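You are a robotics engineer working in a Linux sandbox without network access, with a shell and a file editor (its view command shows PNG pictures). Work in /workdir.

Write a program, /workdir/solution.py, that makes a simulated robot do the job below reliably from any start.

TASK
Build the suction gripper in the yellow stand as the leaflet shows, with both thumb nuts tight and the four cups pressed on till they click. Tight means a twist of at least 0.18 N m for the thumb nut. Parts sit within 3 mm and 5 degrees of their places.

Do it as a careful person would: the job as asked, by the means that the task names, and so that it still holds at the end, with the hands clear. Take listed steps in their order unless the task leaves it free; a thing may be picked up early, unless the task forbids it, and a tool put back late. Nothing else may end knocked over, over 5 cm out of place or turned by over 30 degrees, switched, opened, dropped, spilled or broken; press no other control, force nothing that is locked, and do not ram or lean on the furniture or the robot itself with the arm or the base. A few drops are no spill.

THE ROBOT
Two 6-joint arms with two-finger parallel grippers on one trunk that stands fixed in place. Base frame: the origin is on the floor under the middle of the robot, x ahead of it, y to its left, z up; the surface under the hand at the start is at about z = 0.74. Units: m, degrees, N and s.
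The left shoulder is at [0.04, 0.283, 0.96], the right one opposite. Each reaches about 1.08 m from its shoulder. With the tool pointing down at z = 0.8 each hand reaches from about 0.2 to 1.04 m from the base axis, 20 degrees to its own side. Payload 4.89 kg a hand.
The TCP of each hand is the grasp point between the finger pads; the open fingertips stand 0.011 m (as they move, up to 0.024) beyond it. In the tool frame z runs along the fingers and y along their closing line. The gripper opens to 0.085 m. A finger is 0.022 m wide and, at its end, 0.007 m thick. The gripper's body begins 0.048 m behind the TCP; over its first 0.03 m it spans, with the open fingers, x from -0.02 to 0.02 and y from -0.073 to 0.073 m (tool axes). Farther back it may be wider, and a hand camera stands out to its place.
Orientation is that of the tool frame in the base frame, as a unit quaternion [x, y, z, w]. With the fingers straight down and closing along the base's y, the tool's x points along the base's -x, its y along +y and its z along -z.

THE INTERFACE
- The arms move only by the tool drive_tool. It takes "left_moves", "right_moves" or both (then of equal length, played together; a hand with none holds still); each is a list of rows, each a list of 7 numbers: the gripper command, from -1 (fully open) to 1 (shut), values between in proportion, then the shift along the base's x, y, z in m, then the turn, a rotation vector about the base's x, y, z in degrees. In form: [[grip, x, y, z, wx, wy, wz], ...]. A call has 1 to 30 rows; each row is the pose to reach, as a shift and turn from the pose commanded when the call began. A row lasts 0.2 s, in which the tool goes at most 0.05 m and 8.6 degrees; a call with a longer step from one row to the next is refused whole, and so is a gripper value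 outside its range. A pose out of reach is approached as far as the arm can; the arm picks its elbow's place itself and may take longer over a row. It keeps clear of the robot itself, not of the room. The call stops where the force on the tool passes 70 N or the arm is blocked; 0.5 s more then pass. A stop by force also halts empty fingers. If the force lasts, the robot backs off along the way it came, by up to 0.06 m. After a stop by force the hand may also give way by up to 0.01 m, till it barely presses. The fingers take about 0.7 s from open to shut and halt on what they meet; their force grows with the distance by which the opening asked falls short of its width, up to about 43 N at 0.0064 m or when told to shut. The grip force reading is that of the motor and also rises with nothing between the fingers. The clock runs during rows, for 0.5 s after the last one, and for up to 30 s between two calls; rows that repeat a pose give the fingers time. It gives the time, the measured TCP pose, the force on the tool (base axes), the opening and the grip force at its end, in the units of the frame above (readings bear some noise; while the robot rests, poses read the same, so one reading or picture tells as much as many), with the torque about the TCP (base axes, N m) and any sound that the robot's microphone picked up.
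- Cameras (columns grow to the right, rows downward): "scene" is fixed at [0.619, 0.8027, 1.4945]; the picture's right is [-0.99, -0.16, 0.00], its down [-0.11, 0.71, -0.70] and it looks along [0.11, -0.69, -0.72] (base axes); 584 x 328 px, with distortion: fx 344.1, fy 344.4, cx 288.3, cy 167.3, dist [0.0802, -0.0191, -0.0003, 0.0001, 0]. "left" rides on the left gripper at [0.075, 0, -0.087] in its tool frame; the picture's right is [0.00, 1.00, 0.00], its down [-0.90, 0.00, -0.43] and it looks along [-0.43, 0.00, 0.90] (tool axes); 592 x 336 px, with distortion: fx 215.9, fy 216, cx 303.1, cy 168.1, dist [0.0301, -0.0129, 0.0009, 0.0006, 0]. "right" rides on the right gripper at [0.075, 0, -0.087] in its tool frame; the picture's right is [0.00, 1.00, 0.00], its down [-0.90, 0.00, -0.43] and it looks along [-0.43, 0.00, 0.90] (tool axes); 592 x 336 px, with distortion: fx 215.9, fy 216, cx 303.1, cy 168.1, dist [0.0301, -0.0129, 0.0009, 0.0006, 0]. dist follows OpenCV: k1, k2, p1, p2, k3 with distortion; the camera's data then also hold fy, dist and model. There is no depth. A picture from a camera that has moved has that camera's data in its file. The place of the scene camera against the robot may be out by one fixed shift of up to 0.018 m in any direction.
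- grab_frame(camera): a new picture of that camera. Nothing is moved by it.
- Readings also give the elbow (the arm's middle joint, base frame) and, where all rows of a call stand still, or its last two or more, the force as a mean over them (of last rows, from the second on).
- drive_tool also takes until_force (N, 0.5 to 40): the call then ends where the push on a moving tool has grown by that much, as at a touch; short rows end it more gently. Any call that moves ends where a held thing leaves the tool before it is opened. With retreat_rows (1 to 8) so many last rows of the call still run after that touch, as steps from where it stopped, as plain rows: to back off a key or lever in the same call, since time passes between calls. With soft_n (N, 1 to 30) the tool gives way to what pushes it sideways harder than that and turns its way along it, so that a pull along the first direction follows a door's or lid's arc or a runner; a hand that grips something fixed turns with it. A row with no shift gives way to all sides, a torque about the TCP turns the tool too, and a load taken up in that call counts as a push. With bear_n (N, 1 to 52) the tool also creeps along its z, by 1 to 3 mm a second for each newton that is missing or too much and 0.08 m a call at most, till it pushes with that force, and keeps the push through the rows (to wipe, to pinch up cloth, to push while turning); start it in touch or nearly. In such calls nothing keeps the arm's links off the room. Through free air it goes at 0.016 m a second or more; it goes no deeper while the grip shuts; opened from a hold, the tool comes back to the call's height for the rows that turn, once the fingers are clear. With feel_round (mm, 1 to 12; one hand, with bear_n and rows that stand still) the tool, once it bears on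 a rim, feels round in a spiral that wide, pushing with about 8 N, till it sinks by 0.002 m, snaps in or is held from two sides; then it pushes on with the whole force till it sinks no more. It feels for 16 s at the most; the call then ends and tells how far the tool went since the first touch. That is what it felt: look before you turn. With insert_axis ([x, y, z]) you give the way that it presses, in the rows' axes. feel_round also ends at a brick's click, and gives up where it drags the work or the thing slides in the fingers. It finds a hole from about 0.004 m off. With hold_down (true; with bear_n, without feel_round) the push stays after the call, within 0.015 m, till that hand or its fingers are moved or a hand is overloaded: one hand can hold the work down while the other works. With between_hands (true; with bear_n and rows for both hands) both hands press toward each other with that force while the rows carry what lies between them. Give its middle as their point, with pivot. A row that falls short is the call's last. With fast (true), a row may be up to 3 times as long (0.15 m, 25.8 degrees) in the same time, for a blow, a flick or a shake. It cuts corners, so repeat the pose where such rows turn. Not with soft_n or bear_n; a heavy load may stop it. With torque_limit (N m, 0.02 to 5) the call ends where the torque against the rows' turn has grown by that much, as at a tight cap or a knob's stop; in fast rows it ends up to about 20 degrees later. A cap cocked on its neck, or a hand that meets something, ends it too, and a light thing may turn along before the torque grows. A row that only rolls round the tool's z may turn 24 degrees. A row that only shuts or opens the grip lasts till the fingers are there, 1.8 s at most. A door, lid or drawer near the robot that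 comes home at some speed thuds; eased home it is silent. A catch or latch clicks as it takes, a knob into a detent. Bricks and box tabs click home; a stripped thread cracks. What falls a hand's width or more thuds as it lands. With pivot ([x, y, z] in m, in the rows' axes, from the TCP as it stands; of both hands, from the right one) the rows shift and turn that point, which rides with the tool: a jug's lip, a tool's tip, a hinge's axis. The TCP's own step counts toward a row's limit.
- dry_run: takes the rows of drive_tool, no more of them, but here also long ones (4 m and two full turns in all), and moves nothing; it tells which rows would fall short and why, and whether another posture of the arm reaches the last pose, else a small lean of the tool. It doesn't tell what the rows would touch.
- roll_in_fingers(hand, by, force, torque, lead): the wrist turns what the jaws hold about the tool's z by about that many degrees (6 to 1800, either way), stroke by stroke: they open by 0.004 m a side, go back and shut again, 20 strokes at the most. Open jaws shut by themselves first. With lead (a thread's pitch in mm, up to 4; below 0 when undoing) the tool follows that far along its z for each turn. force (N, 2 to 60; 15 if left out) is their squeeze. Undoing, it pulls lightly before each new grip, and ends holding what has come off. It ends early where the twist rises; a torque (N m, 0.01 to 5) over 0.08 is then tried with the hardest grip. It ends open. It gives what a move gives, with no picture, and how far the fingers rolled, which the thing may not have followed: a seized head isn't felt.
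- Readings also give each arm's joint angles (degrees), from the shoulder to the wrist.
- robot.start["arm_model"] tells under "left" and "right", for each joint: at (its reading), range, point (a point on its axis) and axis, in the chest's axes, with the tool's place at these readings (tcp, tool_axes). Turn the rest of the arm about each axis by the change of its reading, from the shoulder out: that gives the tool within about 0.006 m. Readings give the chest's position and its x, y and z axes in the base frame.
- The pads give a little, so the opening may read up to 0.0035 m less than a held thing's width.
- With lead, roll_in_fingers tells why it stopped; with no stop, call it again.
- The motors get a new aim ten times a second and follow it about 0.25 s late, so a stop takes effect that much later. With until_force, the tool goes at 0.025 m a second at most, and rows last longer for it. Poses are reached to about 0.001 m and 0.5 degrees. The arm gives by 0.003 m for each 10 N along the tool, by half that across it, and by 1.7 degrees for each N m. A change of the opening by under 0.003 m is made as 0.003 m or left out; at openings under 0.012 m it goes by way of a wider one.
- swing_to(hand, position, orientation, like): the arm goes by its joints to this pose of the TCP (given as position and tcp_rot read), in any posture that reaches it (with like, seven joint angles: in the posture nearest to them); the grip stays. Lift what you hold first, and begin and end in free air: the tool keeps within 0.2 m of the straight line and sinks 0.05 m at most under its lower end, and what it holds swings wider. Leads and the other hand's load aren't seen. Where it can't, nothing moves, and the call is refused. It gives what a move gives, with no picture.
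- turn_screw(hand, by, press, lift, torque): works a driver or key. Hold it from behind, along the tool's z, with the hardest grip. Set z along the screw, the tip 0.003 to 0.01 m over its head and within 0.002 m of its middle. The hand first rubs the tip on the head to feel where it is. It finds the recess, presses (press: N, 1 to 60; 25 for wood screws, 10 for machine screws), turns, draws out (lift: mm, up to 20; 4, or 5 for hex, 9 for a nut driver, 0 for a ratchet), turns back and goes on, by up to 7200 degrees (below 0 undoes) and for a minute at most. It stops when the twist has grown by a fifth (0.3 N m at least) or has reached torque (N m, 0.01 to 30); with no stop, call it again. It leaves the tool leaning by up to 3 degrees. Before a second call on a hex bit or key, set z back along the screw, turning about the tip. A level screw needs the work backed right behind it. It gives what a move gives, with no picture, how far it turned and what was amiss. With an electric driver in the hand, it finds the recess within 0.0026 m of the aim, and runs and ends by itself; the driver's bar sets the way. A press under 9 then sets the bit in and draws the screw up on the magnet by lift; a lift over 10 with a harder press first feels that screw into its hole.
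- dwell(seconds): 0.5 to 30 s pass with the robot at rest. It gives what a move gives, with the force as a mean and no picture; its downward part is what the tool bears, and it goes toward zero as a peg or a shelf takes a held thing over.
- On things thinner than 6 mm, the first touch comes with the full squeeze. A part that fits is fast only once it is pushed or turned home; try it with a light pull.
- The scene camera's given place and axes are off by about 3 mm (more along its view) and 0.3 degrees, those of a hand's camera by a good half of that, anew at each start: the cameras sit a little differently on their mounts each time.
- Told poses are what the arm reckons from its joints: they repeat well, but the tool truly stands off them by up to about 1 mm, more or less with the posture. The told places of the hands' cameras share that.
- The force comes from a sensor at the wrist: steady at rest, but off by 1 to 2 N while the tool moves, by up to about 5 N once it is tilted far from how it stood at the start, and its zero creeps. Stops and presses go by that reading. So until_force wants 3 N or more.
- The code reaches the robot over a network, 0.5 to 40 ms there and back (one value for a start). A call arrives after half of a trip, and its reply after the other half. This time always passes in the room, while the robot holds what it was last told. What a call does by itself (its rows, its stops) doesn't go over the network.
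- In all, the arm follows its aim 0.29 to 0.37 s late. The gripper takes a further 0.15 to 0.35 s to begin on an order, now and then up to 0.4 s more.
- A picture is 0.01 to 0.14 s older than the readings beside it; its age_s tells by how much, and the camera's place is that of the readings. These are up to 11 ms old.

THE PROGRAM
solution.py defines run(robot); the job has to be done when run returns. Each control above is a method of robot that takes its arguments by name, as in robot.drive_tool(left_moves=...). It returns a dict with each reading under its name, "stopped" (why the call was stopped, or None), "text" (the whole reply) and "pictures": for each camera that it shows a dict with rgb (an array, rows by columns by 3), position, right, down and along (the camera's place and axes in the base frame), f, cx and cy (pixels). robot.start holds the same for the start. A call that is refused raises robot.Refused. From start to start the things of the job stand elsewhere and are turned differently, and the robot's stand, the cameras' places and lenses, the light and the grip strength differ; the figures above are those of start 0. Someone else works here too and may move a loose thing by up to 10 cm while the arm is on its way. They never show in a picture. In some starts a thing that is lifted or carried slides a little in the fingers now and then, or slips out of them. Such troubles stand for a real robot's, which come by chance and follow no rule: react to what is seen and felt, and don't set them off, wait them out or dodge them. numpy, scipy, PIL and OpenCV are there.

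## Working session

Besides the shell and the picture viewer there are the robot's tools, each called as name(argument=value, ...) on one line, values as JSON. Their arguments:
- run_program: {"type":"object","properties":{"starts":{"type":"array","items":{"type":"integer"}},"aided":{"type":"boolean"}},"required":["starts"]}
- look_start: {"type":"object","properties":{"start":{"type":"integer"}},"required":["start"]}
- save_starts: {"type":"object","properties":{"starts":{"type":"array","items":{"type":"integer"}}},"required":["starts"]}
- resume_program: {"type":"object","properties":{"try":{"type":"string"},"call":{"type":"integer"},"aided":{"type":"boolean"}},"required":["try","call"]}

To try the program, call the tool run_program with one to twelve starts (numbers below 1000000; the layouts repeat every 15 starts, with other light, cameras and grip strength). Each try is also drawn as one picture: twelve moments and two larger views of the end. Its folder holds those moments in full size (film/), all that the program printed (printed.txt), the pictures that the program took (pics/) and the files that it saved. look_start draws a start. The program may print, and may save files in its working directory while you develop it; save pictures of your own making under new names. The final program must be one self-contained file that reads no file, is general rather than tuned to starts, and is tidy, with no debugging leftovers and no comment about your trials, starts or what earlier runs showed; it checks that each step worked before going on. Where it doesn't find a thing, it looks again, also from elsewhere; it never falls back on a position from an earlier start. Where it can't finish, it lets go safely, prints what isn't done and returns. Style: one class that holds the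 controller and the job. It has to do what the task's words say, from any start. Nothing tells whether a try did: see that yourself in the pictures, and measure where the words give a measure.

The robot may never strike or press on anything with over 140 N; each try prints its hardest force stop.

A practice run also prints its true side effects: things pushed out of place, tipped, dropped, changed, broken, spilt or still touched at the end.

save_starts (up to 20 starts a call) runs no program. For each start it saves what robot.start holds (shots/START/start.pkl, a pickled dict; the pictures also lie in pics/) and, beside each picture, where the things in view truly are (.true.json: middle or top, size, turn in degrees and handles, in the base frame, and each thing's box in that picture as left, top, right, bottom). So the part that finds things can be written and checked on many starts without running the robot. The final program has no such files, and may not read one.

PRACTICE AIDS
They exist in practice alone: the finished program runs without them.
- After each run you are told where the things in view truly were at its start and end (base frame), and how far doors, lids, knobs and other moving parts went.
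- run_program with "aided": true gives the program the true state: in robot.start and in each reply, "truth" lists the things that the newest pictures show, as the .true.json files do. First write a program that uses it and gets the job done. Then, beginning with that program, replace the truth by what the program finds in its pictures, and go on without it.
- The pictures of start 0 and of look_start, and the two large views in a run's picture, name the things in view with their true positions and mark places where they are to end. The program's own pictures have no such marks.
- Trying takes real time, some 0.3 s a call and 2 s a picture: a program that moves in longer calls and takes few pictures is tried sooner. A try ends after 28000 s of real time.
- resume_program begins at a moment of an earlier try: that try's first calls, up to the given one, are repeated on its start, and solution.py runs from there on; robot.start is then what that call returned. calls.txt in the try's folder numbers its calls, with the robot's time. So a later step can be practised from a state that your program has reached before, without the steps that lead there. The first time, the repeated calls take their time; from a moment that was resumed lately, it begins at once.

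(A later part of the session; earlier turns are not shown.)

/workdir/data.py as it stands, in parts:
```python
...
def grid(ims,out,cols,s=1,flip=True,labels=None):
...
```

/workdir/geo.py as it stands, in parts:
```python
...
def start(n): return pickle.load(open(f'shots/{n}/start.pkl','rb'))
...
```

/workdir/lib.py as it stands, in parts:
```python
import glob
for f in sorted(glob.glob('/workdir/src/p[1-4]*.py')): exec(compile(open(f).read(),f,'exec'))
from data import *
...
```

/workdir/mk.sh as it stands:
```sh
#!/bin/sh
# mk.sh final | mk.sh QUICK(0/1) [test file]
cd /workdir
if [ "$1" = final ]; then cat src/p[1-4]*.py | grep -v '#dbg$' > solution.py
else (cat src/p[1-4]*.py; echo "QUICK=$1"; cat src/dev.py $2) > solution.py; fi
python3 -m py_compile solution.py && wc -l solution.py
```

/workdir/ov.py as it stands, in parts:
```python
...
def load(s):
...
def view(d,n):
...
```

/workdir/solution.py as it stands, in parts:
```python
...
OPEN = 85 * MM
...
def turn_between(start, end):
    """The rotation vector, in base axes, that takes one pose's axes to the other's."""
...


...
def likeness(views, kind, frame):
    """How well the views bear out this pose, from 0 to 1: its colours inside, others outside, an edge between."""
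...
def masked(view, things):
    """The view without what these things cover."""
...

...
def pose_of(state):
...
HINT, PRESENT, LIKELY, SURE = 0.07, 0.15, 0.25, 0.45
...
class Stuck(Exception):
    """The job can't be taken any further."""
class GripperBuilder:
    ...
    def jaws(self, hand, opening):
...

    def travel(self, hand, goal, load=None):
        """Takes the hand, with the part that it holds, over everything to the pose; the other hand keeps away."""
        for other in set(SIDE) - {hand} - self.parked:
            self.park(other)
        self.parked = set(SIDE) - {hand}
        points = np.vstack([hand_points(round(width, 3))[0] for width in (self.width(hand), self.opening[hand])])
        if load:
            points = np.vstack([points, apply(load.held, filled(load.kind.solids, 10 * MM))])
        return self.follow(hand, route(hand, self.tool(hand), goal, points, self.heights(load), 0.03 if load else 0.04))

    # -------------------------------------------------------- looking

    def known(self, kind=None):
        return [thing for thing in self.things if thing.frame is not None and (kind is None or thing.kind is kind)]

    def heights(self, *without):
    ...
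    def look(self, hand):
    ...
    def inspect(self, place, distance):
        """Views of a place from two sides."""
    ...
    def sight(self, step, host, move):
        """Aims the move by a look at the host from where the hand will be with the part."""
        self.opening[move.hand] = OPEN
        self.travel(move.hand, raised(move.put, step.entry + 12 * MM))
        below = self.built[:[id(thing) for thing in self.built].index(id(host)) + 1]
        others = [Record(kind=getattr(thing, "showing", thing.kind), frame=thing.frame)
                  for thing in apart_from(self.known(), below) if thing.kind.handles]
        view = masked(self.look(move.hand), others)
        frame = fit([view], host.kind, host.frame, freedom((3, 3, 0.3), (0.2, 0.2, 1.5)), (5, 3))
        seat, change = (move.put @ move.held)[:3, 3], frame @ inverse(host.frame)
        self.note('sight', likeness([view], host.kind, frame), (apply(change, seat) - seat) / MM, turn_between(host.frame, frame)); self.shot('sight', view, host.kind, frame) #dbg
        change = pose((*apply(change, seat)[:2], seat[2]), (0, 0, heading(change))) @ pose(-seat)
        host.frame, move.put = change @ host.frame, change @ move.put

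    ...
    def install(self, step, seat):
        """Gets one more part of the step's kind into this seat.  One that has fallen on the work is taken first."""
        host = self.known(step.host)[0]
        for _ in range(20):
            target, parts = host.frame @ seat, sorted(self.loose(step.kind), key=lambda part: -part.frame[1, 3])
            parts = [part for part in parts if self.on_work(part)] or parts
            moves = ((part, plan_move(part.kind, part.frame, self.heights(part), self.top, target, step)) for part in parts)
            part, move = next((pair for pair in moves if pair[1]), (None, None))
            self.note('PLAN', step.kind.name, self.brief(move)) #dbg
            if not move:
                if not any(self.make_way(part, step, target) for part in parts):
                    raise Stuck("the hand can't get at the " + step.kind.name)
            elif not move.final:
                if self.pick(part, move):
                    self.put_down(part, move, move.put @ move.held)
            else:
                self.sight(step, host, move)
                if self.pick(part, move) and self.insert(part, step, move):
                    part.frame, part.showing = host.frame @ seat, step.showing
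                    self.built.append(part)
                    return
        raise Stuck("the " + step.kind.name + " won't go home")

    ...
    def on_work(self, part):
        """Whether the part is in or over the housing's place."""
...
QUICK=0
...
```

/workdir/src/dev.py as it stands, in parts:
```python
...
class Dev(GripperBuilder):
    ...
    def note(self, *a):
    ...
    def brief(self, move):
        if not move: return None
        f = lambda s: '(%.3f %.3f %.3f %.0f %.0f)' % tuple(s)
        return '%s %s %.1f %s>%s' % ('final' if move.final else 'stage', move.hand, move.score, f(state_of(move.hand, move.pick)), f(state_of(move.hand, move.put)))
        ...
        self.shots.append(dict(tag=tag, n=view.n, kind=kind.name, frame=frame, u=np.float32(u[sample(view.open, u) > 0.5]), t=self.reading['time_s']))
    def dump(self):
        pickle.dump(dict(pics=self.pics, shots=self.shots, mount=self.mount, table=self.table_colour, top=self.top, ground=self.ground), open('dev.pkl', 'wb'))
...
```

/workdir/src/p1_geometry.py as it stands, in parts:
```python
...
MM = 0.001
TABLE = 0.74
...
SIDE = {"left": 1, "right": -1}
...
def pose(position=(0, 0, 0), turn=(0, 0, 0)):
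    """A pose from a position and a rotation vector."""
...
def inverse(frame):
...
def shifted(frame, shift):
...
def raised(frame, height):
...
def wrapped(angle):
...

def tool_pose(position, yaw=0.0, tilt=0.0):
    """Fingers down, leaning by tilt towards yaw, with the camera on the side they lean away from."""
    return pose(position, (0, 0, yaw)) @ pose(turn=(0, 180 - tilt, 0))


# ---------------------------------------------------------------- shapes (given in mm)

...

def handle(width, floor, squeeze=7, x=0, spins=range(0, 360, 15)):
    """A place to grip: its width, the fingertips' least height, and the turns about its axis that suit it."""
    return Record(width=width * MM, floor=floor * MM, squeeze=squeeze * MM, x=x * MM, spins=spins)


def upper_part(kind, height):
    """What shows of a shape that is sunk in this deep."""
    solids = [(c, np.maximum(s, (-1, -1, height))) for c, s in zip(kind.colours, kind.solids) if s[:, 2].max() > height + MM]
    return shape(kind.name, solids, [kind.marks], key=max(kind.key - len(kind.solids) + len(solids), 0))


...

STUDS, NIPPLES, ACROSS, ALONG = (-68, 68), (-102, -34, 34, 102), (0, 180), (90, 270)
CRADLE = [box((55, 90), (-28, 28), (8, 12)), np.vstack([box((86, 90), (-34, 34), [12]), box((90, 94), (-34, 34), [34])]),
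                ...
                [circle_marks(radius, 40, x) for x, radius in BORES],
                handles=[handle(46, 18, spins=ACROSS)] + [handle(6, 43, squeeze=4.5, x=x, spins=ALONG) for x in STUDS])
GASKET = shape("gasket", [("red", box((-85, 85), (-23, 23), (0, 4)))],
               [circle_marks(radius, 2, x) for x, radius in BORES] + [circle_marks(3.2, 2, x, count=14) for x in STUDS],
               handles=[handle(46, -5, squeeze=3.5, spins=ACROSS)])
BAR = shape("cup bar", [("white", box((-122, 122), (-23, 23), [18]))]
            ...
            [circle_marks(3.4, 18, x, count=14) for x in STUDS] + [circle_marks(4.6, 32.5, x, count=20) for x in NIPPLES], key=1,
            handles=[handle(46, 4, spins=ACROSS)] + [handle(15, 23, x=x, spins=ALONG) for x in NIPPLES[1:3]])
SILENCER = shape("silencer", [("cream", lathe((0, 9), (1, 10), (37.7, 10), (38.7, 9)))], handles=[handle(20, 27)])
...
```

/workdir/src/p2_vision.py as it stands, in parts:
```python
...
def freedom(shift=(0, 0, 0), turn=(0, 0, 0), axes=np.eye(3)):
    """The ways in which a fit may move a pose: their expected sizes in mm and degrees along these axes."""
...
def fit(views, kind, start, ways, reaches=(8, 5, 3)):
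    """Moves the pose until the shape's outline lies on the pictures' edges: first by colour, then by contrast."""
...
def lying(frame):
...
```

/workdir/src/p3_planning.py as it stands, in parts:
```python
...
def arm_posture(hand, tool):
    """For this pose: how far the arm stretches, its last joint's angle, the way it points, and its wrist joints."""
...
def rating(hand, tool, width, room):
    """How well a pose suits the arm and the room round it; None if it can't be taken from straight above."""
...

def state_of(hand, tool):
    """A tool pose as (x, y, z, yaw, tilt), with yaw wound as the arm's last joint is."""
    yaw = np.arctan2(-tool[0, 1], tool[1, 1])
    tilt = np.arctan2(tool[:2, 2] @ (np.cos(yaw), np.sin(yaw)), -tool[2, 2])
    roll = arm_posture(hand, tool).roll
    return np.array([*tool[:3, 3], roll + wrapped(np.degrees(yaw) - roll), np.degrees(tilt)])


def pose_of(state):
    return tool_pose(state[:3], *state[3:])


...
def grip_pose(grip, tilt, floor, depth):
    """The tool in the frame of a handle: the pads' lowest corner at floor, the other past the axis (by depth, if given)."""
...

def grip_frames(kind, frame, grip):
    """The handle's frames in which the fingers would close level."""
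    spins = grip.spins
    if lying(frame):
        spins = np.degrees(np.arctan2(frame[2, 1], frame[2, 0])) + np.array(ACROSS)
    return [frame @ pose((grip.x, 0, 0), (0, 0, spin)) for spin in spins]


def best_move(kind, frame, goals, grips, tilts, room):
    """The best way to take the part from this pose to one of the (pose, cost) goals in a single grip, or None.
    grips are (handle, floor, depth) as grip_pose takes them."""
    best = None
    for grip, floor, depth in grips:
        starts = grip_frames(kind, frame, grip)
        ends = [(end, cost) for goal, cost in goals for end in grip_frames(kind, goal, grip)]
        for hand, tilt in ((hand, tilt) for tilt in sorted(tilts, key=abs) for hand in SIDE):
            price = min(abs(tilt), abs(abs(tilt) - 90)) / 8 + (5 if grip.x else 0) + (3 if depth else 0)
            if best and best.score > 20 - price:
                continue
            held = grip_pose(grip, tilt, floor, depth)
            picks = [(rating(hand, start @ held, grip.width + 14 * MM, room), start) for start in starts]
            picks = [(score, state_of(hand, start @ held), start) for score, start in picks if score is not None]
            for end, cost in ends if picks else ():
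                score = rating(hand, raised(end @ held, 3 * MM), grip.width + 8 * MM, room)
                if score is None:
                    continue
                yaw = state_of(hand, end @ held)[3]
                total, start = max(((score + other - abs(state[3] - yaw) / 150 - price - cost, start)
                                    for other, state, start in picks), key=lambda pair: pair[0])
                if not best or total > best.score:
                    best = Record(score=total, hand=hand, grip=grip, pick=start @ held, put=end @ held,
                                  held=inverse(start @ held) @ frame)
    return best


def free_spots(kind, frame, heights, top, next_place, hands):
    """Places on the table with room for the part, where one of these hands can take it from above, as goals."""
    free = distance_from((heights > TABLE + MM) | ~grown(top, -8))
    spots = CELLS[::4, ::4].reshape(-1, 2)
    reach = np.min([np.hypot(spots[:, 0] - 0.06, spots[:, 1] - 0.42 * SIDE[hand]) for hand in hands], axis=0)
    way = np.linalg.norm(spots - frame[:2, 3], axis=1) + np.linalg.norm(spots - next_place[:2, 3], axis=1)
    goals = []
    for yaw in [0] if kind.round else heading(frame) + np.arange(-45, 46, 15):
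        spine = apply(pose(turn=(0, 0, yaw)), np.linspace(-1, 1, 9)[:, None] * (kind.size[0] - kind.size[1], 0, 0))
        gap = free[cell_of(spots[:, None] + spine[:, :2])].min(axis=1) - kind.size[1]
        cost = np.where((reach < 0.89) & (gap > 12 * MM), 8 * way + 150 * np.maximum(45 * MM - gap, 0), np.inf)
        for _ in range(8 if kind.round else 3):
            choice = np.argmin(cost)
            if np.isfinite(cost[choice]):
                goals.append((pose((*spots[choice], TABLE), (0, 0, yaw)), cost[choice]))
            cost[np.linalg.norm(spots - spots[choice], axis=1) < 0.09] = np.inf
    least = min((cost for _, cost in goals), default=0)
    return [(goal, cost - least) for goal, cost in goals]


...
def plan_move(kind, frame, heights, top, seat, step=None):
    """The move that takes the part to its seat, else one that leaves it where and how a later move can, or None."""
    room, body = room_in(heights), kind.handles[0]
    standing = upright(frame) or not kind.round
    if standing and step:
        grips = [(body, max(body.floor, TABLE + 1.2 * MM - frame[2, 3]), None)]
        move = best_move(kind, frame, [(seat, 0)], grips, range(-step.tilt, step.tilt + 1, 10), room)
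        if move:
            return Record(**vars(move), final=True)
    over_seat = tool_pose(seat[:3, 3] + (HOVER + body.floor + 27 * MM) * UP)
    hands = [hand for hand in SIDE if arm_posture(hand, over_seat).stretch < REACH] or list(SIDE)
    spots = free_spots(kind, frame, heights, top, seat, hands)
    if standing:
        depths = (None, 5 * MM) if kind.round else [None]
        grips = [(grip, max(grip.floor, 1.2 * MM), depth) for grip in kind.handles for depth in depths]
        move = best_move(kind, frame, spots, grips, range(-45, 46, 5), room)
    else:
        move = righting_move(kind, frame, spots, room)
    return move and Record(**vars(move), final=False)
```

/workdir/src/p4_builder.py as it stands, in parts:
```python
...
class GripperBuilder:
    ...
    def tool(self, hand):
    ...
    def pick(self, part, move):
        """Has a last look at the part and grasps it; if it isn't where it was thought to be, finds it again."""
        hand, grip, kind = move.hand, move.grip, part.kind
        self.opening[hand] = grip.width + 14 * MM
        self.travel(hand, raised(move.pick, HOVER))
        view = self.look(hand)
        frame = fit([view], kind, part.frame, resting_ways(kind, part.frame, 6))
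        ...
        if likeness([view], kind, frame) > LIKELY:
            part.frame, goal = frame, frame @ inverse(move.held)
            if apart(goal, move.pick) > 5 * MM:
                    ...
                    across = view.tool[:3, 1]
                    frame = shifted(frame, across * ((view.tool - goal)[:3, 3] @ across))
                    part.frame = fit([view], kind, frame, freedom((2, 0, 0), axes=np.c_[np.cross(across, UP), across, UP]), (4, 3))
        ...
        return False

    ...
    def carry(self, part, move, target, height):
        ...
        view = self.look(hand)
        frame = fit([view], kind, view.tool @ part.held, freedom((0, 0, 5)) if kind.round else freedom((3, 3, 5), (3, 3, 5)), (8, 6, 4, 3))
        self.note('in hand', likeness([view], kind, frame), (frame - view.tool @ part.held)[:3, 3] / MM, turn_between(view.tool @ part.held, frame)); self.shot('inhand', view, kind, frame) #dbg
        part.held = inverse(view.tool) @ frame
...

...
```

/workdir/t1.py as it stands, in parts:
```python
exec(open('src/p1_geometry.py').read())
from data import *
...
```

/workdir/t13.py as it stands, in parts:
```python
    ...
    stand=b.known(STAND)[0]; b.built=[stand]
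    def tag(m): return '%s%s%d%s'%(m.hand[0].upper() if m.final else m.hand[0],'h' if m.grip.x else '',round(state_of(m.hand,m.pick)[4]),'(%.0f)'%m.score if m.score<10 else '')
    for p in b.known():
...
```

View /workdir/pics/a.png

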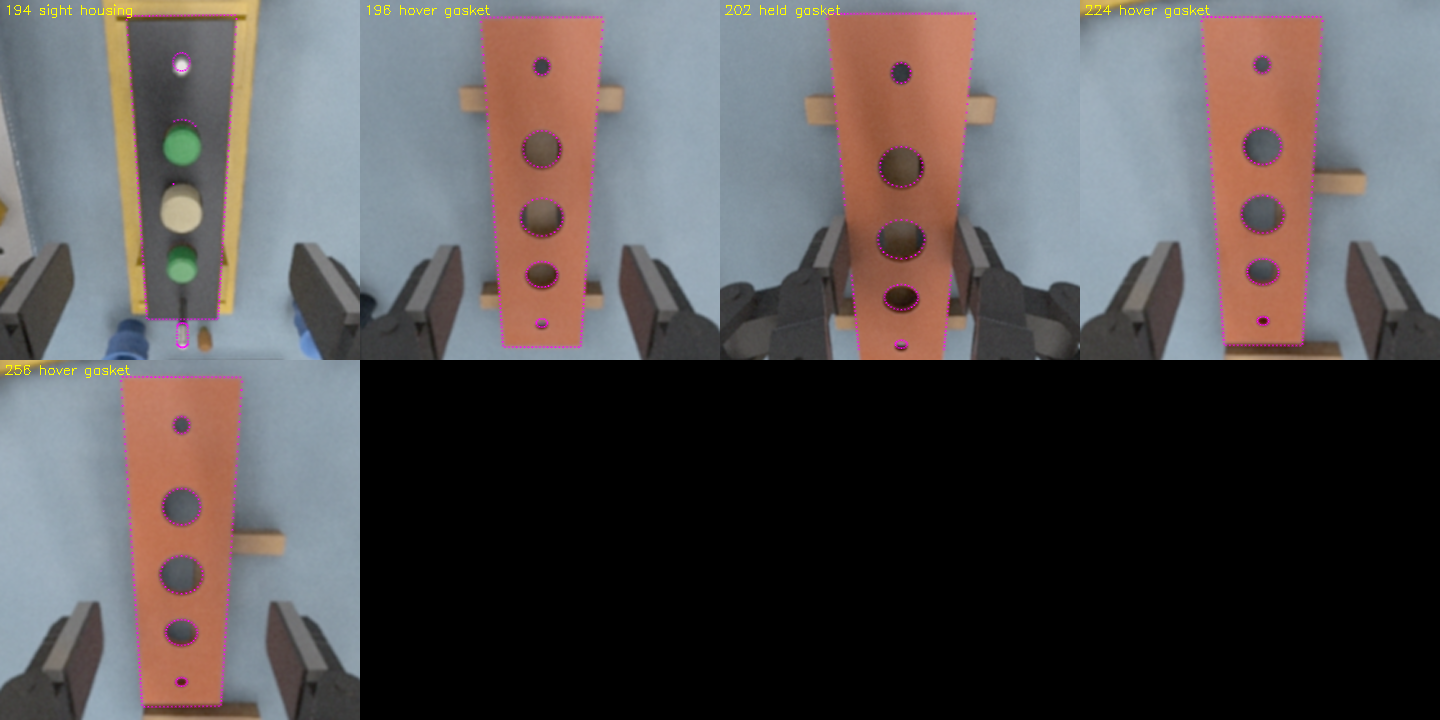

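View /workdir/pics/b.png

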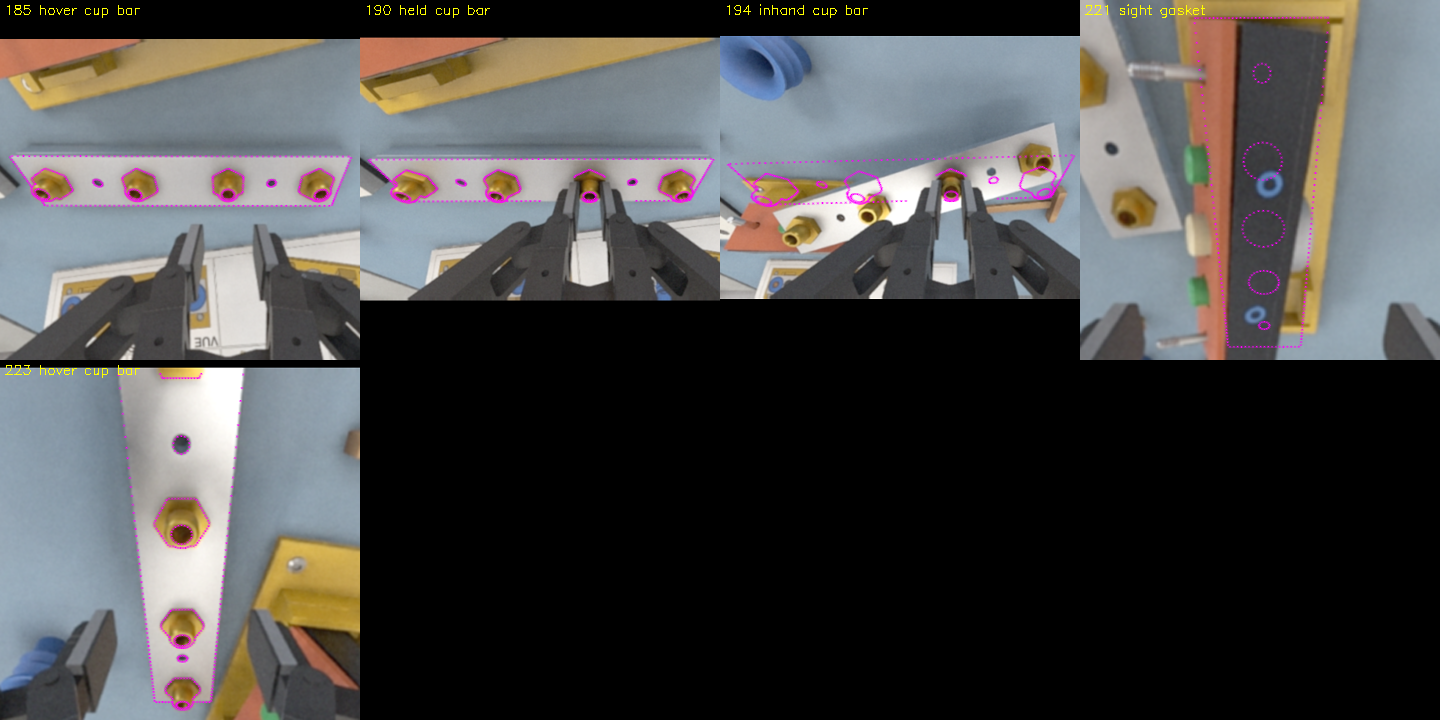

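```bash
cd /workdir && cat > ed.py <<'EOF'
def sub(path, old, new):
    s=open(path).read(); assert s.count(old)==1,(path,old,s.count(old)); open(path,'w').write(s.replace(old,new))
def between(path, a, z, new):
    s=open(path).read(); i=s.index(a); j=s.index(z,i) if z else len(s); open(path,'w').write(s[:i]+new+s[j:])
g,v,p,b=['/workdir/src/'+n for n in('p1_geometry.py','p2_vision.py','p3_planning.py','p4_builder.py')]
EOF
python3 - <<'EOF'
from ed import *
between(g,'def tool_pose','# ---------------------------------------------------------------- shapes','''def tool_pose(position, yaw=0.0, tilt=0.0, bank=0.0):
    """Fingers down, leaning by tilt towards yaw, with the camera on the side they lean away from, and by bank sideways."""
    return pose(position, (0, 0, yaw)) @ pose(turn=(0, 180 - tilt, 0)) @ pose(turn=(-bank, 0, 0))


''')
between(g,'def handle(','def upper_part','''def handle(width, floor, squeeze=7, x=0, bank=0, price=0):
    """A place to grip: its width and the fingertips' least height.  Fingers that come in banked, for more reach,
    tip the part about its lower edge as they shut."""
    edge = np.array([0, -np.sign(bank) * width / 2 * MM, 0])
    return Record(width=width * MM, floor=floor * MM, squeeze=squeeze * MM, x=x * MM, price=price + abs(bank) / 3 + abs(x) / 20,
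                  tipping=pose(edge, (bank, 0, 0)) @ pose(-edge))


''')
sub(g,"STUDS, NIPPLES, ACROSS, ALONG = (-68, 68), (-102, -34, 34, 102), (0, 180), (90, 270)","STUDS, NIPPLES, BANKS = (-68, 68), (-102, -34, 34, 102), (0, -7, 7, -14, 14)")
sub(g,"handles=[handle(46, 18, spins=ACROSS)] + [handle(6, 43, squeeze=4.5, x=x, spins=ALONG) for x in STUDS])","handles=[handle(46, 18, x=x, bank=bank) for bank in BANKS + (-21, 21) for x in (0, -16, 16)])")
sub(g,"handles=[handle(46, -5, squeeze=3.5, spins=ACROSS)])","handles=[handle(46, floor, 3.5, x, price=floor + 5) for floor in (-5, -1.5) for x in (0, -28, 28, -56, 56)])")
sub(g,"handles=[handle(46, 4, spins=ACROSS)] + [handle(15, 23, x=x, spins=ALONG) for x in NIPPLES[1:3]])","handles=[handle(46, 2 if bank else 4, x=x, bank=bank) for bank in BANKS for x in (0, -16, 16)])")
between(p,'def state_of','def pose_of','''def state_of(hand, tool):
    """A tool pose as (x, y, z, yaw, tilt, bank), with yaw wound as the arm's last joint is."""
    yaw = np.degrees(np.arctan2(-tool[1, 0], -tool[0, 0]))
    tilt, bank = np.degrees([np.arcsin(-tool[2, 0]), np.arctan2(tool[2, 1], -tool[2, 2])])
    roll = arm_posture(hand, tool).roll
    return np.array([*tool[:3, 3], roll + wrapped(yaw - roll), tilt, bank])


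''')
between(p,'def grip_frames','def free_spots','''def grip_frames(kind, frame, grip):
    """The handle's frames in which the fingers can close on it."""
    spins = range(0, 360, 15 if kind.round else 180)
    if lying(frame):
        spins = np.degrees(np.arctan2(frame[2, 1], frame[2, 0])) + np.array([0, 180])
    return [frame @ pose((grip.x, 0, 0), (0, 0, spin)) for spin in spins]


def best_move(kind, frame, goals, grips, tilts, room):
    """The best way to take the part from this pose to one of the (pose, cost) goals in a single grip, or None.
    grips are (handle, floor, depth) as grip_pose takes them."""
    best = None
    for grip, floor, depth in grips:
        gripped = frame @ grip.tipping
        starts = grip_frames(kind, gripped, grip)
        ends = [(end, cost) for goal, cost in goals for end in grip_frames(kind, goal, grip)]
        for hand, tilt in ((hand, tilt) for tilt in sorted(tilts, key=abs) for hand in SIDE):
            price = grip.price + min(abs(tilt), abs(abs(tilt) - 90)) / 8 + (3 if depth else 0)
            if best and best.score > 20 - price:
                continue
            held = grip_pose(grip, tilt, floor, depth)
            picks = [(rating(hand, start @ held, grip.width + 14 * MM, room), start @ held) for start in starts]
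            picks = [(score, state_of(hand, pick)[3], pick) for score, pick in picks if score is not None]
            for end, cost in ends if picks else ():
                score = rating(hand, raised(end @ held, 3 * MM), grip.width + 8 * MM, room)
                if score is None:
                    continue
                last_yaw = state_of(hand, end @ held)[3]
                total, pick = max(((score + other - abs(yaw - last_yaw) / 150 - price - cost, pick)
                                   for other, yaw, pick in picks), key=lambda pair: pair[0])
                if not best or total > best.score:
                    best = Record(score=total, hand=hand, grip=grip, pick=pick, put=end @ held, held=inverse(pick) @ gripped)
    return best


''')
sub(p,"""        grips = [(body, max(body.floor, TABLE + 1.2 * MM - frame[2, 3]), None)]
""","""        grips = [(grip, max(grip.floor, TABLE - frame[2, 3]), None) for grip in kind.handles]
""")
sub(p,"grips = [(grip, max(grip.floor, 1.2 * MM), depth) for grip in kind.handles for depth in depths]","grips = [(grip, max(grip.floor, 0), depth) for grip in kind.handles for depth in depths]")
sub(b,"part.frame, goal = frame, frame @ inverse(move.held)","part.frame, goal = frame, frame @ grip.tipping @ inverse(move.held)")
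sub(b,"frame = shifted(frame, across * ((view.tool - goal)[:3, 3] @ across))","frame = shifted(goal @ move.held, across * ((view.tool - goal)[:3, 3] @ across))")
sub(b,"""        frame = fit([view], kind, view.tool @ part.held, freedom((0, 0, 5)) if kind.round else freedom((3, 3, 5), (3, 3, 5)), (8, 6, 4, 3))
""","""        frame = view.tool @ part.held
        ways = freedom((0, 0, 5)) if kind.round else freedom((3, 3, 5), (0, 3, 5), frame[:3, :3])
        frame = fit([view], kind, frame, ways, (8, 6, 4, 3))
""")
sub('/workdir/src/dev.py',"'(%.3f %.3f %.3f %.0f %.0f)' % tuple(s)","'(%.3f %.3f %.3f %.0f %.0f_%.0f)' % tuple(s)")
EOF
python3 - <<'EOF'
from lib import *
for a in [(30,20,10),(-100,-40,-14),(170,0,7)]:
    print(state_of('left',tool_pose((0.7,0.3,0.8),*a)).round(2))
EOF
sed -i "s/'h' if m.grip.x else ''/('x' if m.grip.x else '')+('b%.0f_'%state_of(m.hand,m.pick)[5] if lean(m.grip.tipping)>1 else '')/" t13.py; python3 -c "
import pickle; print(sorted(pickle.load(open('/workdir/worlds.pkl','rb'))))"; (python3 t13.py 15 1 2 3 4 5 6 > /tmp/a & python3 t13.py 7 8 9 10 11 12 13 14 > /tmp/b; wait; cat /tmp/a /tmp/b)
```

```text
[ 0.7  0.3  0.8 30.  20.  10. ]
[   0.7    0.3    0.8 -100.   -40.   -14. ]
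[  0.7   0.3   0.8 170.    0.    7. ]
[1, 2, 3, 4, 5, 6, 7, 8, 9, 10, 11, 12, 13, 14, 15]
15 1s |hous L0 |sile R20 |cart L20 L0 |gask L0 |cup  L0 |thum L0 l15 L0 |stra L10 R20(9) L0 R10 |cup L0 L0 L0 L10
1 1s clear l0 |hous L0 |sile L0 |cart R20 R10 |gask L0 |cup  L0 |thum L0 l20 R0 |stra L0 L-20 R10 R20 |cup r30 L0 L0 L0 R0
2 1s |hous Lb7_0 |sile l35 L0 |cart R10 R0 |gask L0 |cup  L0 |thum L0 R0 |stra L-20 L0 R0 R20 |cup L0 L0 R0 R0
3 1s clear l0 |hous L0 |sile L0 |cart R10 R0 |gask L0 |cup  L0 |thum L0 R0 |stra L0 R20 R0 R0 |cup R20 L10 R0 R20
4 1s |hous L20 |sile L0 |cart L20 R10 |gask L0 |cup  L0 |thum L0 l5 R0 |stra L0 L10 R10 R0 |cup L0 R20 R10 R0
5 1s |hous L0 |sile R10 |cart R10 R0 |gask L0 |cup  L0 |thum L0 l0 R0 |stra L0 L0 R10 R0 |cup R-20 R10 R0 R0
6 1s clear l0 |hous L20 |sile L0 |cart L0 R10 |gask L0 |cup  L0 |thum L0 l20 R0 |stra L0 L20 R10 R0 |cup L0 L-10(9) R10 R0
7 2s clear l0 |hous Lx0 |sile L10 |cart L0 L0 |gask L0 |cup  Lx0 |thum L0 L0 |stra L0 L0 L10 r30 L0 |cup L-10 L0 L10 R10
8 1s clear r0 |hous L0 |sile R0 |cart L0 R0 |gask L0 |cup  L0 |thum L0 l15 R0 |stra L10 R10 R0 R10 |cup L10 L0 R0 R0
9 1s |hous L20 |sile R0 |cart R20 R0 |gask L0 |cup  L0 |thum L0 R0 |stra L0 L10 R10 R0 |cup L-20 R20 R0 R0
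10 1s |hous L0 |sile L10 |cart L10 L0 |gask L0 |cup  L0 |thum L0 l25 L0 |stra L20 L0 L0 L10 |cup L0 L0 L0 L0
11 1s |hous L20 |sile r25 L0 |cart R10 R0 |gask L0 |cup  L0 |thum L0 l0 R0 |stra L0 L0 R20 R0 |cup L0 R10 R0 R0
12 2s clear l0 |hous Lb7_0 |sile R0 |cart r25 L0 R20 |gask L0 |cup  L0 |thum L0 R0 |stra L0 L10 R0 R20 |cup l35 L0 L0 R0 R0
13 1s |hous L0 |sile L0 |cart R20 R20 |gask L0 |cup  Lxb14_0 |thum L0 L0 |stra L0 L0 R20 R0 |cup L0 L0 L0 R20
14 1s clear l0 |hous L0 |sile L10 |cart L0 L20 |gask L0 |cup  L0 |thum L0 L0 |stra L0 L10 L0 R10 |cup L-20 L0 L0 R10
```

```bash
cd /workdir && python3 - <<'EOF'
from ed import *
sub(g,"abs(x) / 20","abs(x) / 8")
sub(b,"""        view = masked(self.look(move.hand), others)
        frame = fit([view], host.kind, host.frame, freedom((3, 3, 0.3), (0.2, 0.2, 1.5)), (5, 3))
        seat, change""","""        for look in (lambda: [self.look(move.hand)], lambda: self.inspect(host.frame[:3, 3], 0.2)):
            views = [masked(view, others) for view in look()]
            frame = fit(views, host.kind, host.frame, freedom((3, 3, 0.3), (0.2, 0.2, 1.5)), (5, 3))
            if likeness(views, host.kind, frame) > PRESENT:
                break
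        else:
            raise Stuck("the " + host.kind.name + " is no longer in its place")
        view = views[0] #dbg
        seat, change""")
sub(b,"""                self.sight(step, host, move)
""","""                if not self.on_work(part):
                    self.sight(step, host, move)
""")
sub('/workdir/src/dev.py',"    def dump(self):","""    def travel(self, hand, goal, load=None):
        if not hasattr(self, 'rng'): self.rng = np.random.default_rng(int(abs(self.robot.start['pictures']['left']['rgb'].sum())))
        self.dropping = bool(load) and self.rng.random() < DROP.get(load.kind.name, DROP.get('all', 0)) * 0.35 ** getattr(load, 'drops', 0)
        self.load = load
        return super().travel(hand, goal, load)
    def follow(self, hand, states, **options):
        if not (getattr(self, 'dropping', False) and len(states) > 5): return super().follow(hand, states, **options)
        self.dropping = False; self.load.drops = getattr(self.load, 'drops', 0) + 1
        k = int(self.rng.integers(3, min(len(states) - 1, 12))); here = self.tool(hand); w = self.opening[hand]
        frames = [pose_of(s) for s in states[:k + 2]]
        rows = [[1 - 2 * (w + (0.02 if i >= k else 0)) / OPEN, *(f - here)[:3, 3].tolist(), *turn_between(here, f).tolist()] for i, f in enumerate(frames)]
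        self.reading = self.robot.drive_tool(**{hand + '_moves': rows + rows[-1:] * 2})
        self.note('INDUCED row %d/%d' % (k, len(states)), self.tool(hand)[:3, 3]); self.jaws(hand, w)
        return 'left the tool'
    def dump(self):""")
open('/workdir/mk.sh','w').write('''#!/bin/sh
# mk.sh final | [DROP="{...}"] mk.sh QUICK(0/1) [test file]
cd /workdir
if [ "$1" = final ]; then cat src/p[1-4]*.py | grep -v '#dbg$' > solution.py
else (cat src/p[1-4]*.py; echo "QUICK=$1"; echo "DROP=${DROP:-dict()}"; cat src/dev.py $2) > solution.py; fi
python3 -m py_compile solution.py && wc -l solution.py
''')
EOF
DROP="{'all':0.3,'housing':0.8,'gasket':0.8,'cup bar':0.8}" ./mk.sh 1
```

```text
1341 solution.py
```

run_program(starts=[13,2,7,4])

```text
start 13: the program ran to its end; ended at 326 s after 189 calls; force stops 0; side effects: none; picture: runs/021_start13/film.png
truly, at the start (base frame, m): ejector housing middle [0.701, 0.261, 0.777], turned 97.0 degrees; ejector cartridge middle [1.002, -0.273, 0.759], turned 1.0 degrees; ejector cartridge middle [0.948, -0.286, 0.759], turned 62.0 degrees; silencer middle [0.73, 0.066, 0.759], turned 125.0 degrees; gasket middle [0.845, 0.346, 0.756], turned -78.0 degrees; cup bar middle [0.961, 0.07, 0.756], turned -101.0 degrees; bronze strainer middle [0.747, -0.005, 0.75], turned 153.0 degrees; bronze strainer middle [0.799, -0.059, 0.75], turned 123.0 degrees; bronze strainer middle [0.813, -0.268, 0.75], turned 7.0 degrees; bronze strainer middle [0.861, -0.293, 0.75], turned 110.0 degrees; thumb nut middle [0.717, 0.387, 0.753], turned -86.0 degrees; thumb nut middle [0.854, 0.486, 0.753], turned 123.0 degrees; bellows cup middle [0.671, 0.115, 0.76], turned -132.0 degrees; bellows cup middle [0.664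, -0.071, 0.76], turned 90.0 degrees; bellows cup middle [0.734, -0.063, 0.76], turned 64.0 degrees; bellows cup middle [0.994, -0.21, 0.76], turned -79.0 degrees
truly, at the end (base frame, m): ejector housing middle [0.85, 0.11, 0.789], turned 90.0 degrees; ejector cartridge middle [0.9, -0.054, 0.748], turned -90.0 degrees; ejector cartridge middle [0.85, 0.144, 0.787], turned 138.0 degrees; silencer middle [0.85, 0.11, 0.787], turned -3.0 degrees; gasket middle [0.845, 0.346, 0.756], turned -78.0 degrees; cup bar middle [0.961, 0.07, 0.756], turned -101.0 degrees; bronze strainer middle [0.747, -0.005, 0.75], turned 153.0 degrees; bronze strainer middle [0.799, -0.059, 0.75], turned 123.0 degrees; bronze strainer middle [0.813, -0.268, 0.75], turned 7.0 degrees; bronze strainer middle [0.861, -0.293, 0.75], turned 110.0 degrees; thumb nut middle [0.717, 0.387, 0.753], turned -86.0 degrees; thumb nut middle [0.854, 0.486, 0.753], turned 123.0 degrees; bellows cup middle [0.671, 0.115, 0.76], turned -132.0 degrees; bellows cup middle [0.664, -0.071, 0.76], turned 90.0 degrees; bellows cup middle [0.734, -0.063, 0.76], turned 64.0 degrees; bellows cup middle [0.994, -0.21, 0.76], turned -79.0 degrees
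Stopped: the hand can't get at the cartridge
Not done: 1 x cartridge
Not done: 1 x gasket
Not done: 1 x cup bar
Not done: 2 x thumb nut
Not done: 4 x strainer
Not done: 4 x cup

start 2: the program ran to its end; ended at 460 s after 277 calls; force stops 0; side effects: none; picture: runs/021_start2/film.png
truly, at the start (base frame, m): ejector housing middle [0.948, 0.313, 0.777], turned -74.0 degrees; ejector cartridge middle [0.692, -0.26, 0.759], turned -122.0 degrees; ejector cartridge middle [0.797, -0.244, 0.759], turned 44.0 degrees; silencer middle [1.013, -0.002, 0.759], turned -12.0 degrees; gasket middle [0.808, 0.263, 0.756], turned -99.0 degrees; cup bar middle [0.713, 0.042, 0.756], turned -90.0 degrees; bronze strainer middle [0.944, 0.033, 0.75], turned -40.0 degrees; bronze strainer middle [1.042, -0.291, 0.75], turned -93.0 degrees; bronze strainer middle [0.765, -0.079, 0.75], turned -51.0 degrees; bronze strainer middle [0.915, -0.148, 0.75], turned -104.0 degrees; thumb nut middle [0.669, 0.272, 0.753], turned 6.0 degrees; thumb nut middle [0.724, 0.201, 0.753], turned 23.0 degrees; bellows cup middle [0.78, -0.39, 0.76], turned 55.0 degrees; bellows cup middle [0.775, 0.0, 0.76], turned 87.0 degrees; bellows cup middle [0.641, 0.055, 0.76], turned -176.0 degrees; bellows cup middle [0.786, -0.185, 0.76], turned 84.0 degrees
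truly, at the end (base frame, m): ejector housing middle [0.85, 0.01, 0.789], turned -90.0 degrees; gasket middle [0.851, 0.011, 0.794], turned -90.0 degrees; cup bar middle [0.851, 0.011, 0.812], turned -90.0 degrees; bronze strainer middle [0.944, 0.033, 0.75], turned -40.0 degrees; bronze strainer middle [1.042, -0.291, 0.75], turned -93.0 degrees; bronze strainer middle [0.765, -0.079, 0.75], turned -51.0 degrees; bronze strainer middle [0.915, -0.148, 0.75], turned -104.0 degrees; thumb nut middle [0.759, 0.195, 0.753], turned 50.0 degrees; thumb nut middle [0.851, 0.078, 0.833], turned -174.0 degrees; bellows cup middle [0.78, -0.39, 0.76], turned 55.0 degrees; bellows cup middle [0.775, 0.0, 0.76], turned 88.0 degrees; bellows cup middle [0.641, 0.055, 0.76], turned -176.0 degrees; bellows cup middle [0.786, -0.185, 0.76], turned 84.0 degrees; black plug middle [0.765, 0.597, 0.747], turned 171.0 degrees; gasket rest middle [0.812, 0.269, 0.747], turned -102.0 degrees; yellow plug middle [0.8, 0.677, 0.747], turned 171.0 degrees
Stopped: the hand can't get at the thumb nut
Not done: 1 x thumb nut
Not done: 4 x strainer
Not done: 4 x cup

start 7: the program ran to its end; ended at 586 s after 294 calls; force stops 0; side effects: none; picture: runs/021_start7/film.png
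truly, at the start (base frame, m): ejector housing middle [0.96, 0.266, 0.777], turned 88.0 degrees; ejector cartridge middle [0.72, -0.098, 0.759], turned 84.0 degrees; ejector cartridge middle [0.781, 0.091, 0.759], turned 54.0 degrees; silencer middle [0.944, 0.112, 0.759], turned -15.0 degrees; gasket middle [0.851, 0.438, 0.756], turned -70.0 degrees; cup bar middle [0.72, 0.153, 0.756], turned 92.0 degrees; bronze strainer middle [0.773, 0.133, 0.75], turned 40.0 degrees; bronze strainer middle [0.831, 0.191, 0.758], turned -92.0 degrees; bronze strainer middle [1.049, -0.155, 0.75], turned -105.0 degrees; bronze strainer middle [0.801, -0.006, 0.75], turned -99.0 degrees; thumb nut middle [0.748, 0.544, 0.753], turned -121.0 degrees; thumb nut middle [0.699, 0.343, 0.753], turned 108.0 degrees; bellows cup middle [0.728, -0.046, 0.76], turned -66.0 degrees; bellows cup middle [0.856, -0.253, 0.76], turned 16.0 degrees; bellows cup middle [0.94, 0.05, 0.76], turned 146.0 degrees; bellows cup middle [0.751, -0.183, 0.76], turned 163.0 degrees
truly, at the end (base frame, m): ejector housing middle [0.96, 0.266, 0.777], turned 88.0 degrees; ejector cartridge middle [0.72, -0.098, 0.759], turned 84.0 degrees; ejector cartridge middle [0.781, 0.091, 0.759], turned 54.0 degrees; silencer middle [0.944, 0.112, 0.759], turned -15.0 degrees; gasket middle [0.851, 0.438, 0.756], turned -70.0 degrees; cup bar middle [0.72, 0.153, 0.756], turned 92.0 degrees; bronze strainer middle [0.773, 0.133, 0.75], turned 40.0 degrees; bronze strainer middle [0.831, 0.191, 0.758], turned -92.0 degrees; bronze strainer middle [1.049, -0.155, 0.75], turned -105.0 degrees; bronze strainer middle [0.801, -0.006, 0.75], turned -99.0 degrees; thumb nut middle [0.748, 0.544, 0.753], turned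 -121.0 degrees; thumb nut middle [0.699, 0.343, 0.753], turned 108.0 degrees; bellows cup middle [0.728, -0.046, 0.76], turned -66.0 degrees; bellows cup middle [0.856, -0.253, 0.76], turned 16.0 degrees; bellows cup middle [0.94, 0.05, 0.76], turned 146.0 degrees; bellows cup middle [0.751, -0.183, 0.76], turned 163.0 degrees
Stopped: no strainer is to be seen
Not done: 1 x housing
Not done: 1 x silencer
Not done: 2 x cartridge
Not done: 1 x gasket
Not done: 1 x cup bar
Not done: 2 x thumb nut
Not done: 4 x strainer
Not done: 4 x cup

start 4: the program ran to its end; ended at 638 s after 338 calls; force stops 0; side effects: none; picture: runs/021_start4/film.png
truly, at the start (base frame, m): ejector housing middle [0.961, 0.437, 0.777], turned 41.0 degrees; ejector cartridge middle [0.959, 0.08, 0.759], turned 87.0 degrees; ejector cartridge middle [0.787, -0.281, 0.759], turned -19.0 degrees; silencer middle [0.652, -0.07, 0.759], turned -143.0 degrees; gasket middle [0.815, 0.325, 0.756], turned -90.0 degrees; cup bar middle [0.739, 0.114, 0.756], turned -83.0 degrees; bronze strainer middle [0.722, -0.319, 0.75], turned -126.0 degrees; bronze strainer middle [0.688, -0.262, 0.75], turned 158.0 degrees; bronze strainer middle [0.724, -0.182, 0.75], turned -100.0 degrees; bronze strainer middle [0.826, -0.352, 0.75], turned -160.0 degrees; thumb nut middle [0.938, 0.2, 0.753], turned 59.0 degrees; thumb nut middle [0.689, 0.34, 0.753], turned 132.0 degrees; bellows cup middle [0.912, 0.097, 0.76], turned -94.0 degrees; bellows cup middle [0.861, -0.09, 0.76], turned -15.0 degrees; bellows cup middle [0.67, -0.182, 0.76], turned 40.0 degrees; bellows cup middle [0.791, -0.128, 0.76], turned 16.0 degrees
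truly, at the end (base frame, m): ejector housing middle [0.85, 0.059, 0.789], turned -90.0 degrees; ejector cartridge middle [0.851, 0.094, 0.787], turned 11.0 degrees; ejector cartridge middle [0.849, 0.025, 0.787], turned 56.0 degrees; silencer middle [0.85, 0.059, 0.787], turned -144.0 degrees; gasket middle [0.841, 0.126, 0.814], turned -95.0 degrees; cup bar middle [0.739, 0.114, 0.756], turned -83.0 degrees; bronze strainer middle [0.722, -0.319, 0.75], turned -126.0 degrees; bronze strainer middle [0.688, -0.262, 0.75], turned 158.0 degrees; bronze strainer middle [0.724, -0.182, 0.75], turned -100.0 degrees; bronze strainer middle [0.826, -0.352, 0.75], turned -160.0 degrees; thumb nut middle [0.934, 0.194, 0.753], turned 61.0 degrees; thumb nut middle [0.689, 0.34, 0.753], turned 132.0 degrees; bellows cup middle [0.912, 0.097, 0.76], turned -94.0 degrees; bellows cup middle [0.861, -0.09, 0.76], turned -15.0 degrees; bellows cup middle [0.67, -0.182, 0.76], turned 40.0 degrees; bellows cup middle [0.791, -0.128, 0.76], turned 16.0 degrees
Stopped: the gasket won't go home
Not done: 1 x gasket
Not done: 1 x cup bar
Not done: 2 x thumb nut
Not done: 4 x strainer
Not done: 4 x cup
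```

```bash
cd /workdir; for s in 13 2 7 4; do python3 sm.py $s | sed 's/|si [^|]*//; s/|hov 0\.[6-9][0-9]//' | cut -c1-250 | head -17; done
```

```text
/workdir/runs/021_start13
 |spotted strainer 0.77 [0.813 -0.268 0.751] 0.00
46 housing L -90/0_0  |INDUCED row 4/10 [0.775 0.185 0.824] |LOST housing 38.8 False |SEARCH housing [0.775 0.185 0.740] |spotted housing 0.65 [0.748 0.206 0.777] 0.00
81 housing L -90/0_0  |ih 0.77 [-0.1 0.1 -0.4] [0.2 -0.0 -0.2] |pr [0.4 -1.2 2.6] |FELT [0.6 -1.1 -2.2] |sits 0.74 [0.9 -0.1 0.1]
120 silencer L -15/0_0 |hov 0.00 |SEARCH silencer [0.728 0.066 0.740] |spotted silencer 0.76 [0.711 0.131 0.759] 0.00
140 silencer L -0/0_0  |INDUCED row 7/9 [0.851 0.110 0.866] |LOST silencer 12.8 False |sits 0.00 [-0.1 0.1 -1.5] |sits 0.00 [-0.1 -0.1 24.3] |SEARCH silencer [0.851 0.109 0.740] |spotted silencer 0.42 [0.764 0.113 0.750] 90
180 silencer l -90/0_-0  |ih 0.77 -0.0 |put down [0.5 -0.2 0.2]
201 silencer l 90/-60_0  |ih 0.60 0.6 |put down [1.1 -0.2 -0.1]
226 silencer L -15/0_0  |ih 0.63 -0.6 |pr [-0.5 0.6 -0.7] |sits 0.50 [-0.2 0.3 0.5]
252 cartridge R 75/20_0  |INDUCED row 11/21 [0.904 -0.011 0.860] |LOST cartridge 9.60 False |SEARCH cartridge [0.908 -0.007 0.740] |spotted cartridge 0.48 [0.900 -0.054 0.748] 90
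291 cartridge R 75/20_0  |ih 0.59 0.0 |pr [-0.0 0.3 0.0] |sits 0.64 [-0.2 -0.0 1.5]
321 PLAN cartridge None
/workdir/runs/021_start2

36 housing L -90/0_0  |INDUCED row 4/13 [0.909 0.202 0.825] |LOST housing 39 False |SEARCH housing [0.910 0.202 0.740] |spotted housing 0.54 [0.933 0.228 0.777] 0.00
68 housing L -90/0_0  |ih 0.74 [0.2 -0.0 -1.2] [-0.2 0.0 0.1] |pr [0.0 -1.3 4.4] |FELT [0.7 -1.8 -1.7] |sits 0.62 [0.4 0.0 -0.1]
114 silencer l -15/35_0  |ih 0.66 0.1 |put down [0.2 -0.1 0.2]
135 silencer L -15/0_0  |ih 0.64 -1.2 |pr [-0.2 -0.4 -1.2] |sits 0.49 [-0.0 0.2 2.5]
160 cartridge R 75/10_0  |ih 0.55 -0.1 |pr [0.2 0.5 -0.2] |sits 0.75 [0.3 -0.2 1.6]
192 cartridge R 90/0_0  |ih 0.32 0.6 |pr [-0.2 0.2 0.7] |sits 0.79 [-0.2 -0.0 2.2]
217 gasket L -90/0_0  |INDUCED row 5/13 [0.825 0.162 0.866] |LOST gasket 42.2 False |SEARCH gasket [0.825 0.162 0.740] |spotted gasket 0.74 [0.821 0.193 0.757] 4.01
255 gasket L -90/0_0  |STOPPED  4 (left hand): the held thing left the tool; the commanded po |LOST gasket 43.2 False |SEARCH gasket [0.822 0.192 0.740] |spotted gasket 0.78 [0.822 0.195 0.757] 4.00
286 gasket L -90/0_0  |ih 0.71 [-0.2 0.2 -1.0] [-0.7 -0.0 -0.1] |pr [0.4 -0.3 0.4] |sits 0.65 [0.3 -0.7 -0.5]
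314 cup bar L -90/0_0  |INDUCED row 6/9 [0.828 0.016 0.856] |LOST cup bar 38.7 False |sits 0.02 [-0.7 0.3 13.8] |sits 0.01 [1.8 -0.7 -3.5] |SEARCH cup bar [0.828 0.016 0.740] |spotted cup bar 0.65 [0.806 0.020 0.805] 23.96
352 cup bar L -90/0_0 |hov 0.57 |ih 0.59 [-0.1 0.8 -1.2] [-0.3 -0.0 -0.1] |pr [0.5 -0.5 17.9] |FELT [0.4 -0.9 -0.5] |sits 0.69 [0.4 -1.4 -1.3]
380 thumb nut L -15/0_0  |INDUCED row 10/15 [0.814 0.117 0.889] |LOST thumb nut 18.9 False |SEARCH thumb nut [0.815 0.117 0.740] |spotted thumb nut 0.50 [0.759 0.195 0.753] 90
412 thumb nut L -15/0_0  |ih 0.79 -0.8 |pr [-0.4 -0.4 5.1] |sits 0.88 [-0.1 -0.6 3.6]
456 PLAN thumb nut None
/workdir/runs/021_start7
 |spotted thumb nut 0.67 [0.748 0.544 0.754] 0.00 |spotted strainer 0.79 [0.773 0.133 0.751] 0.00 |spotted strainer 0.73 [1.048 -0.155 0.751] 0.00 |SEARCH strainer [0.850 0.160 0.740]
/workdir/runs/021_start4

36 housing L -90/20_0  |INDUCED row 11/24 [0.907 0.259 0.872] |LOST housing 38.8 False |SEARCH housing [0.909 0.258 0.740] |spotted housing 0.43 [0.904 0.259 0.777] 0.00
74 housing L -90/0_0  |ih 0.74 [0.1 0.1 -0.4] [0.1 -0.0 0.0] |pr [-0.1 0.0 -0.1] |sits 0.67 [-0.3 1.1 1.0]
103 silencer L -30/0_0  |ih 0.69 -0.7 |pr [-0.2 -0.2 -0.9] |sits 0.47 [-0.4 -0.1 0.4]
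129 cartridge L -90/20_0  |ih 0.59 0.4 |pr [0.5 0.1 0.5] |sits 0.63 [0.1 0.1 1.1]
153 cartridge R 90/10_0  |ih 0.35 -0.1 |pr [0.4 0.4 21.5] |FELT [-1.7 0.1 -3.8] |sits 0.71 [-0.3 -0.1 0.5]
203 gasket L -90/0_0 
213 gasket L -90/0_0  |INDUCED row 10/13 [0.845 0.086 0.868] |LOST gasket 42.6 False |sits 0.14 [-1.1 -0.2 -0.7] |sits 0.07 [-1.6 -0.0 -1.6] |SEARCH gasket [0.845 0.087 0.740] |spotted gasket 0.50 [0.847 0.125 0.801] 15.21
254 gasket L -90/0_0 |hov 0.29 |SEARCH gasket [0.848 0.126 0.740] |spotted gasket 0.51 [0.849 0.125 0.800] 10.99
283 gasket L -90/0_0 |hov 0.26 |SEARCH gasket [0.851 0.126 0.740] |spotted gasket 0.49 [0.851 0.124 0.800] 8.33
312 gasket L -90/0_0 |hov 0.20 |SEARCH gasket [0.851 0.124 0.740] |spotted gasket 0.49 [0.852 0.124 0.798] 9.10
333 gasket L -90/0_0 |hov 0.21 |SEARCH gasket [0.852 0.124 0.740] |spotted gasket 0.49 [0.852 0.124 0.798] 8.91
353 gasket L -90/0_0 |hov 0.23 |SEARCH gasket [0.852 0.124 0.740] |spotted gasket 0.48 [0.851 0.125 0.799] 7.57
373 gasket L -90/0_0 |hov 0.20 |SEARCH gasket [0.851 0.125 0.740] |spotted gasket 0.49 [0.851 0.124 0.799] 7.27
393 gasket L -90/0_0 |hov 0.20 |SEARCH gasket [0.851 0.124 0.740] |spotted gasket 0.49 [0.852 0.124 0.798] 8.21
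413 gasket L -90/0_0 |hov 0.20 |SEARCH gasket [0.852 0.124 0.740] |spotted gasket 0.49 [0.852 0.124 0.799] 7.97
```

```bash
cd /workdir && cat > pv.py <<'EOF'
"""pv.py START t0 t1 [step] : whole pictures taken between these times"""
from ov import *
d=load(sys.argv[1]); N=[i for i,q in enumerate(d['pics']) if float(sys.argv[2])<=q['t']<=float(sys.argv[3])][::int(sys.argv[4]) if len(sys.argv)>4 else 1][:9]
ims=[np.clip(255*(view(d,n).rgb*np.float32([0.43,0.51,0.57]))**0.65,0,255).astype(np.uint8) for n in N]
grid(ims,'pics/a.png',2 if len(ims)<=4 else 3,flip=False,labels=['#%d t%.0f %s'%(n,d['pics'][n]['t'],d['pics'][n]['hand']) for n in N])
EOF
python3 pv.py 4 232 260; cp pics/a.png pics/b.png; python3 pv.py 7 30 75
```

```text
(no output)
```

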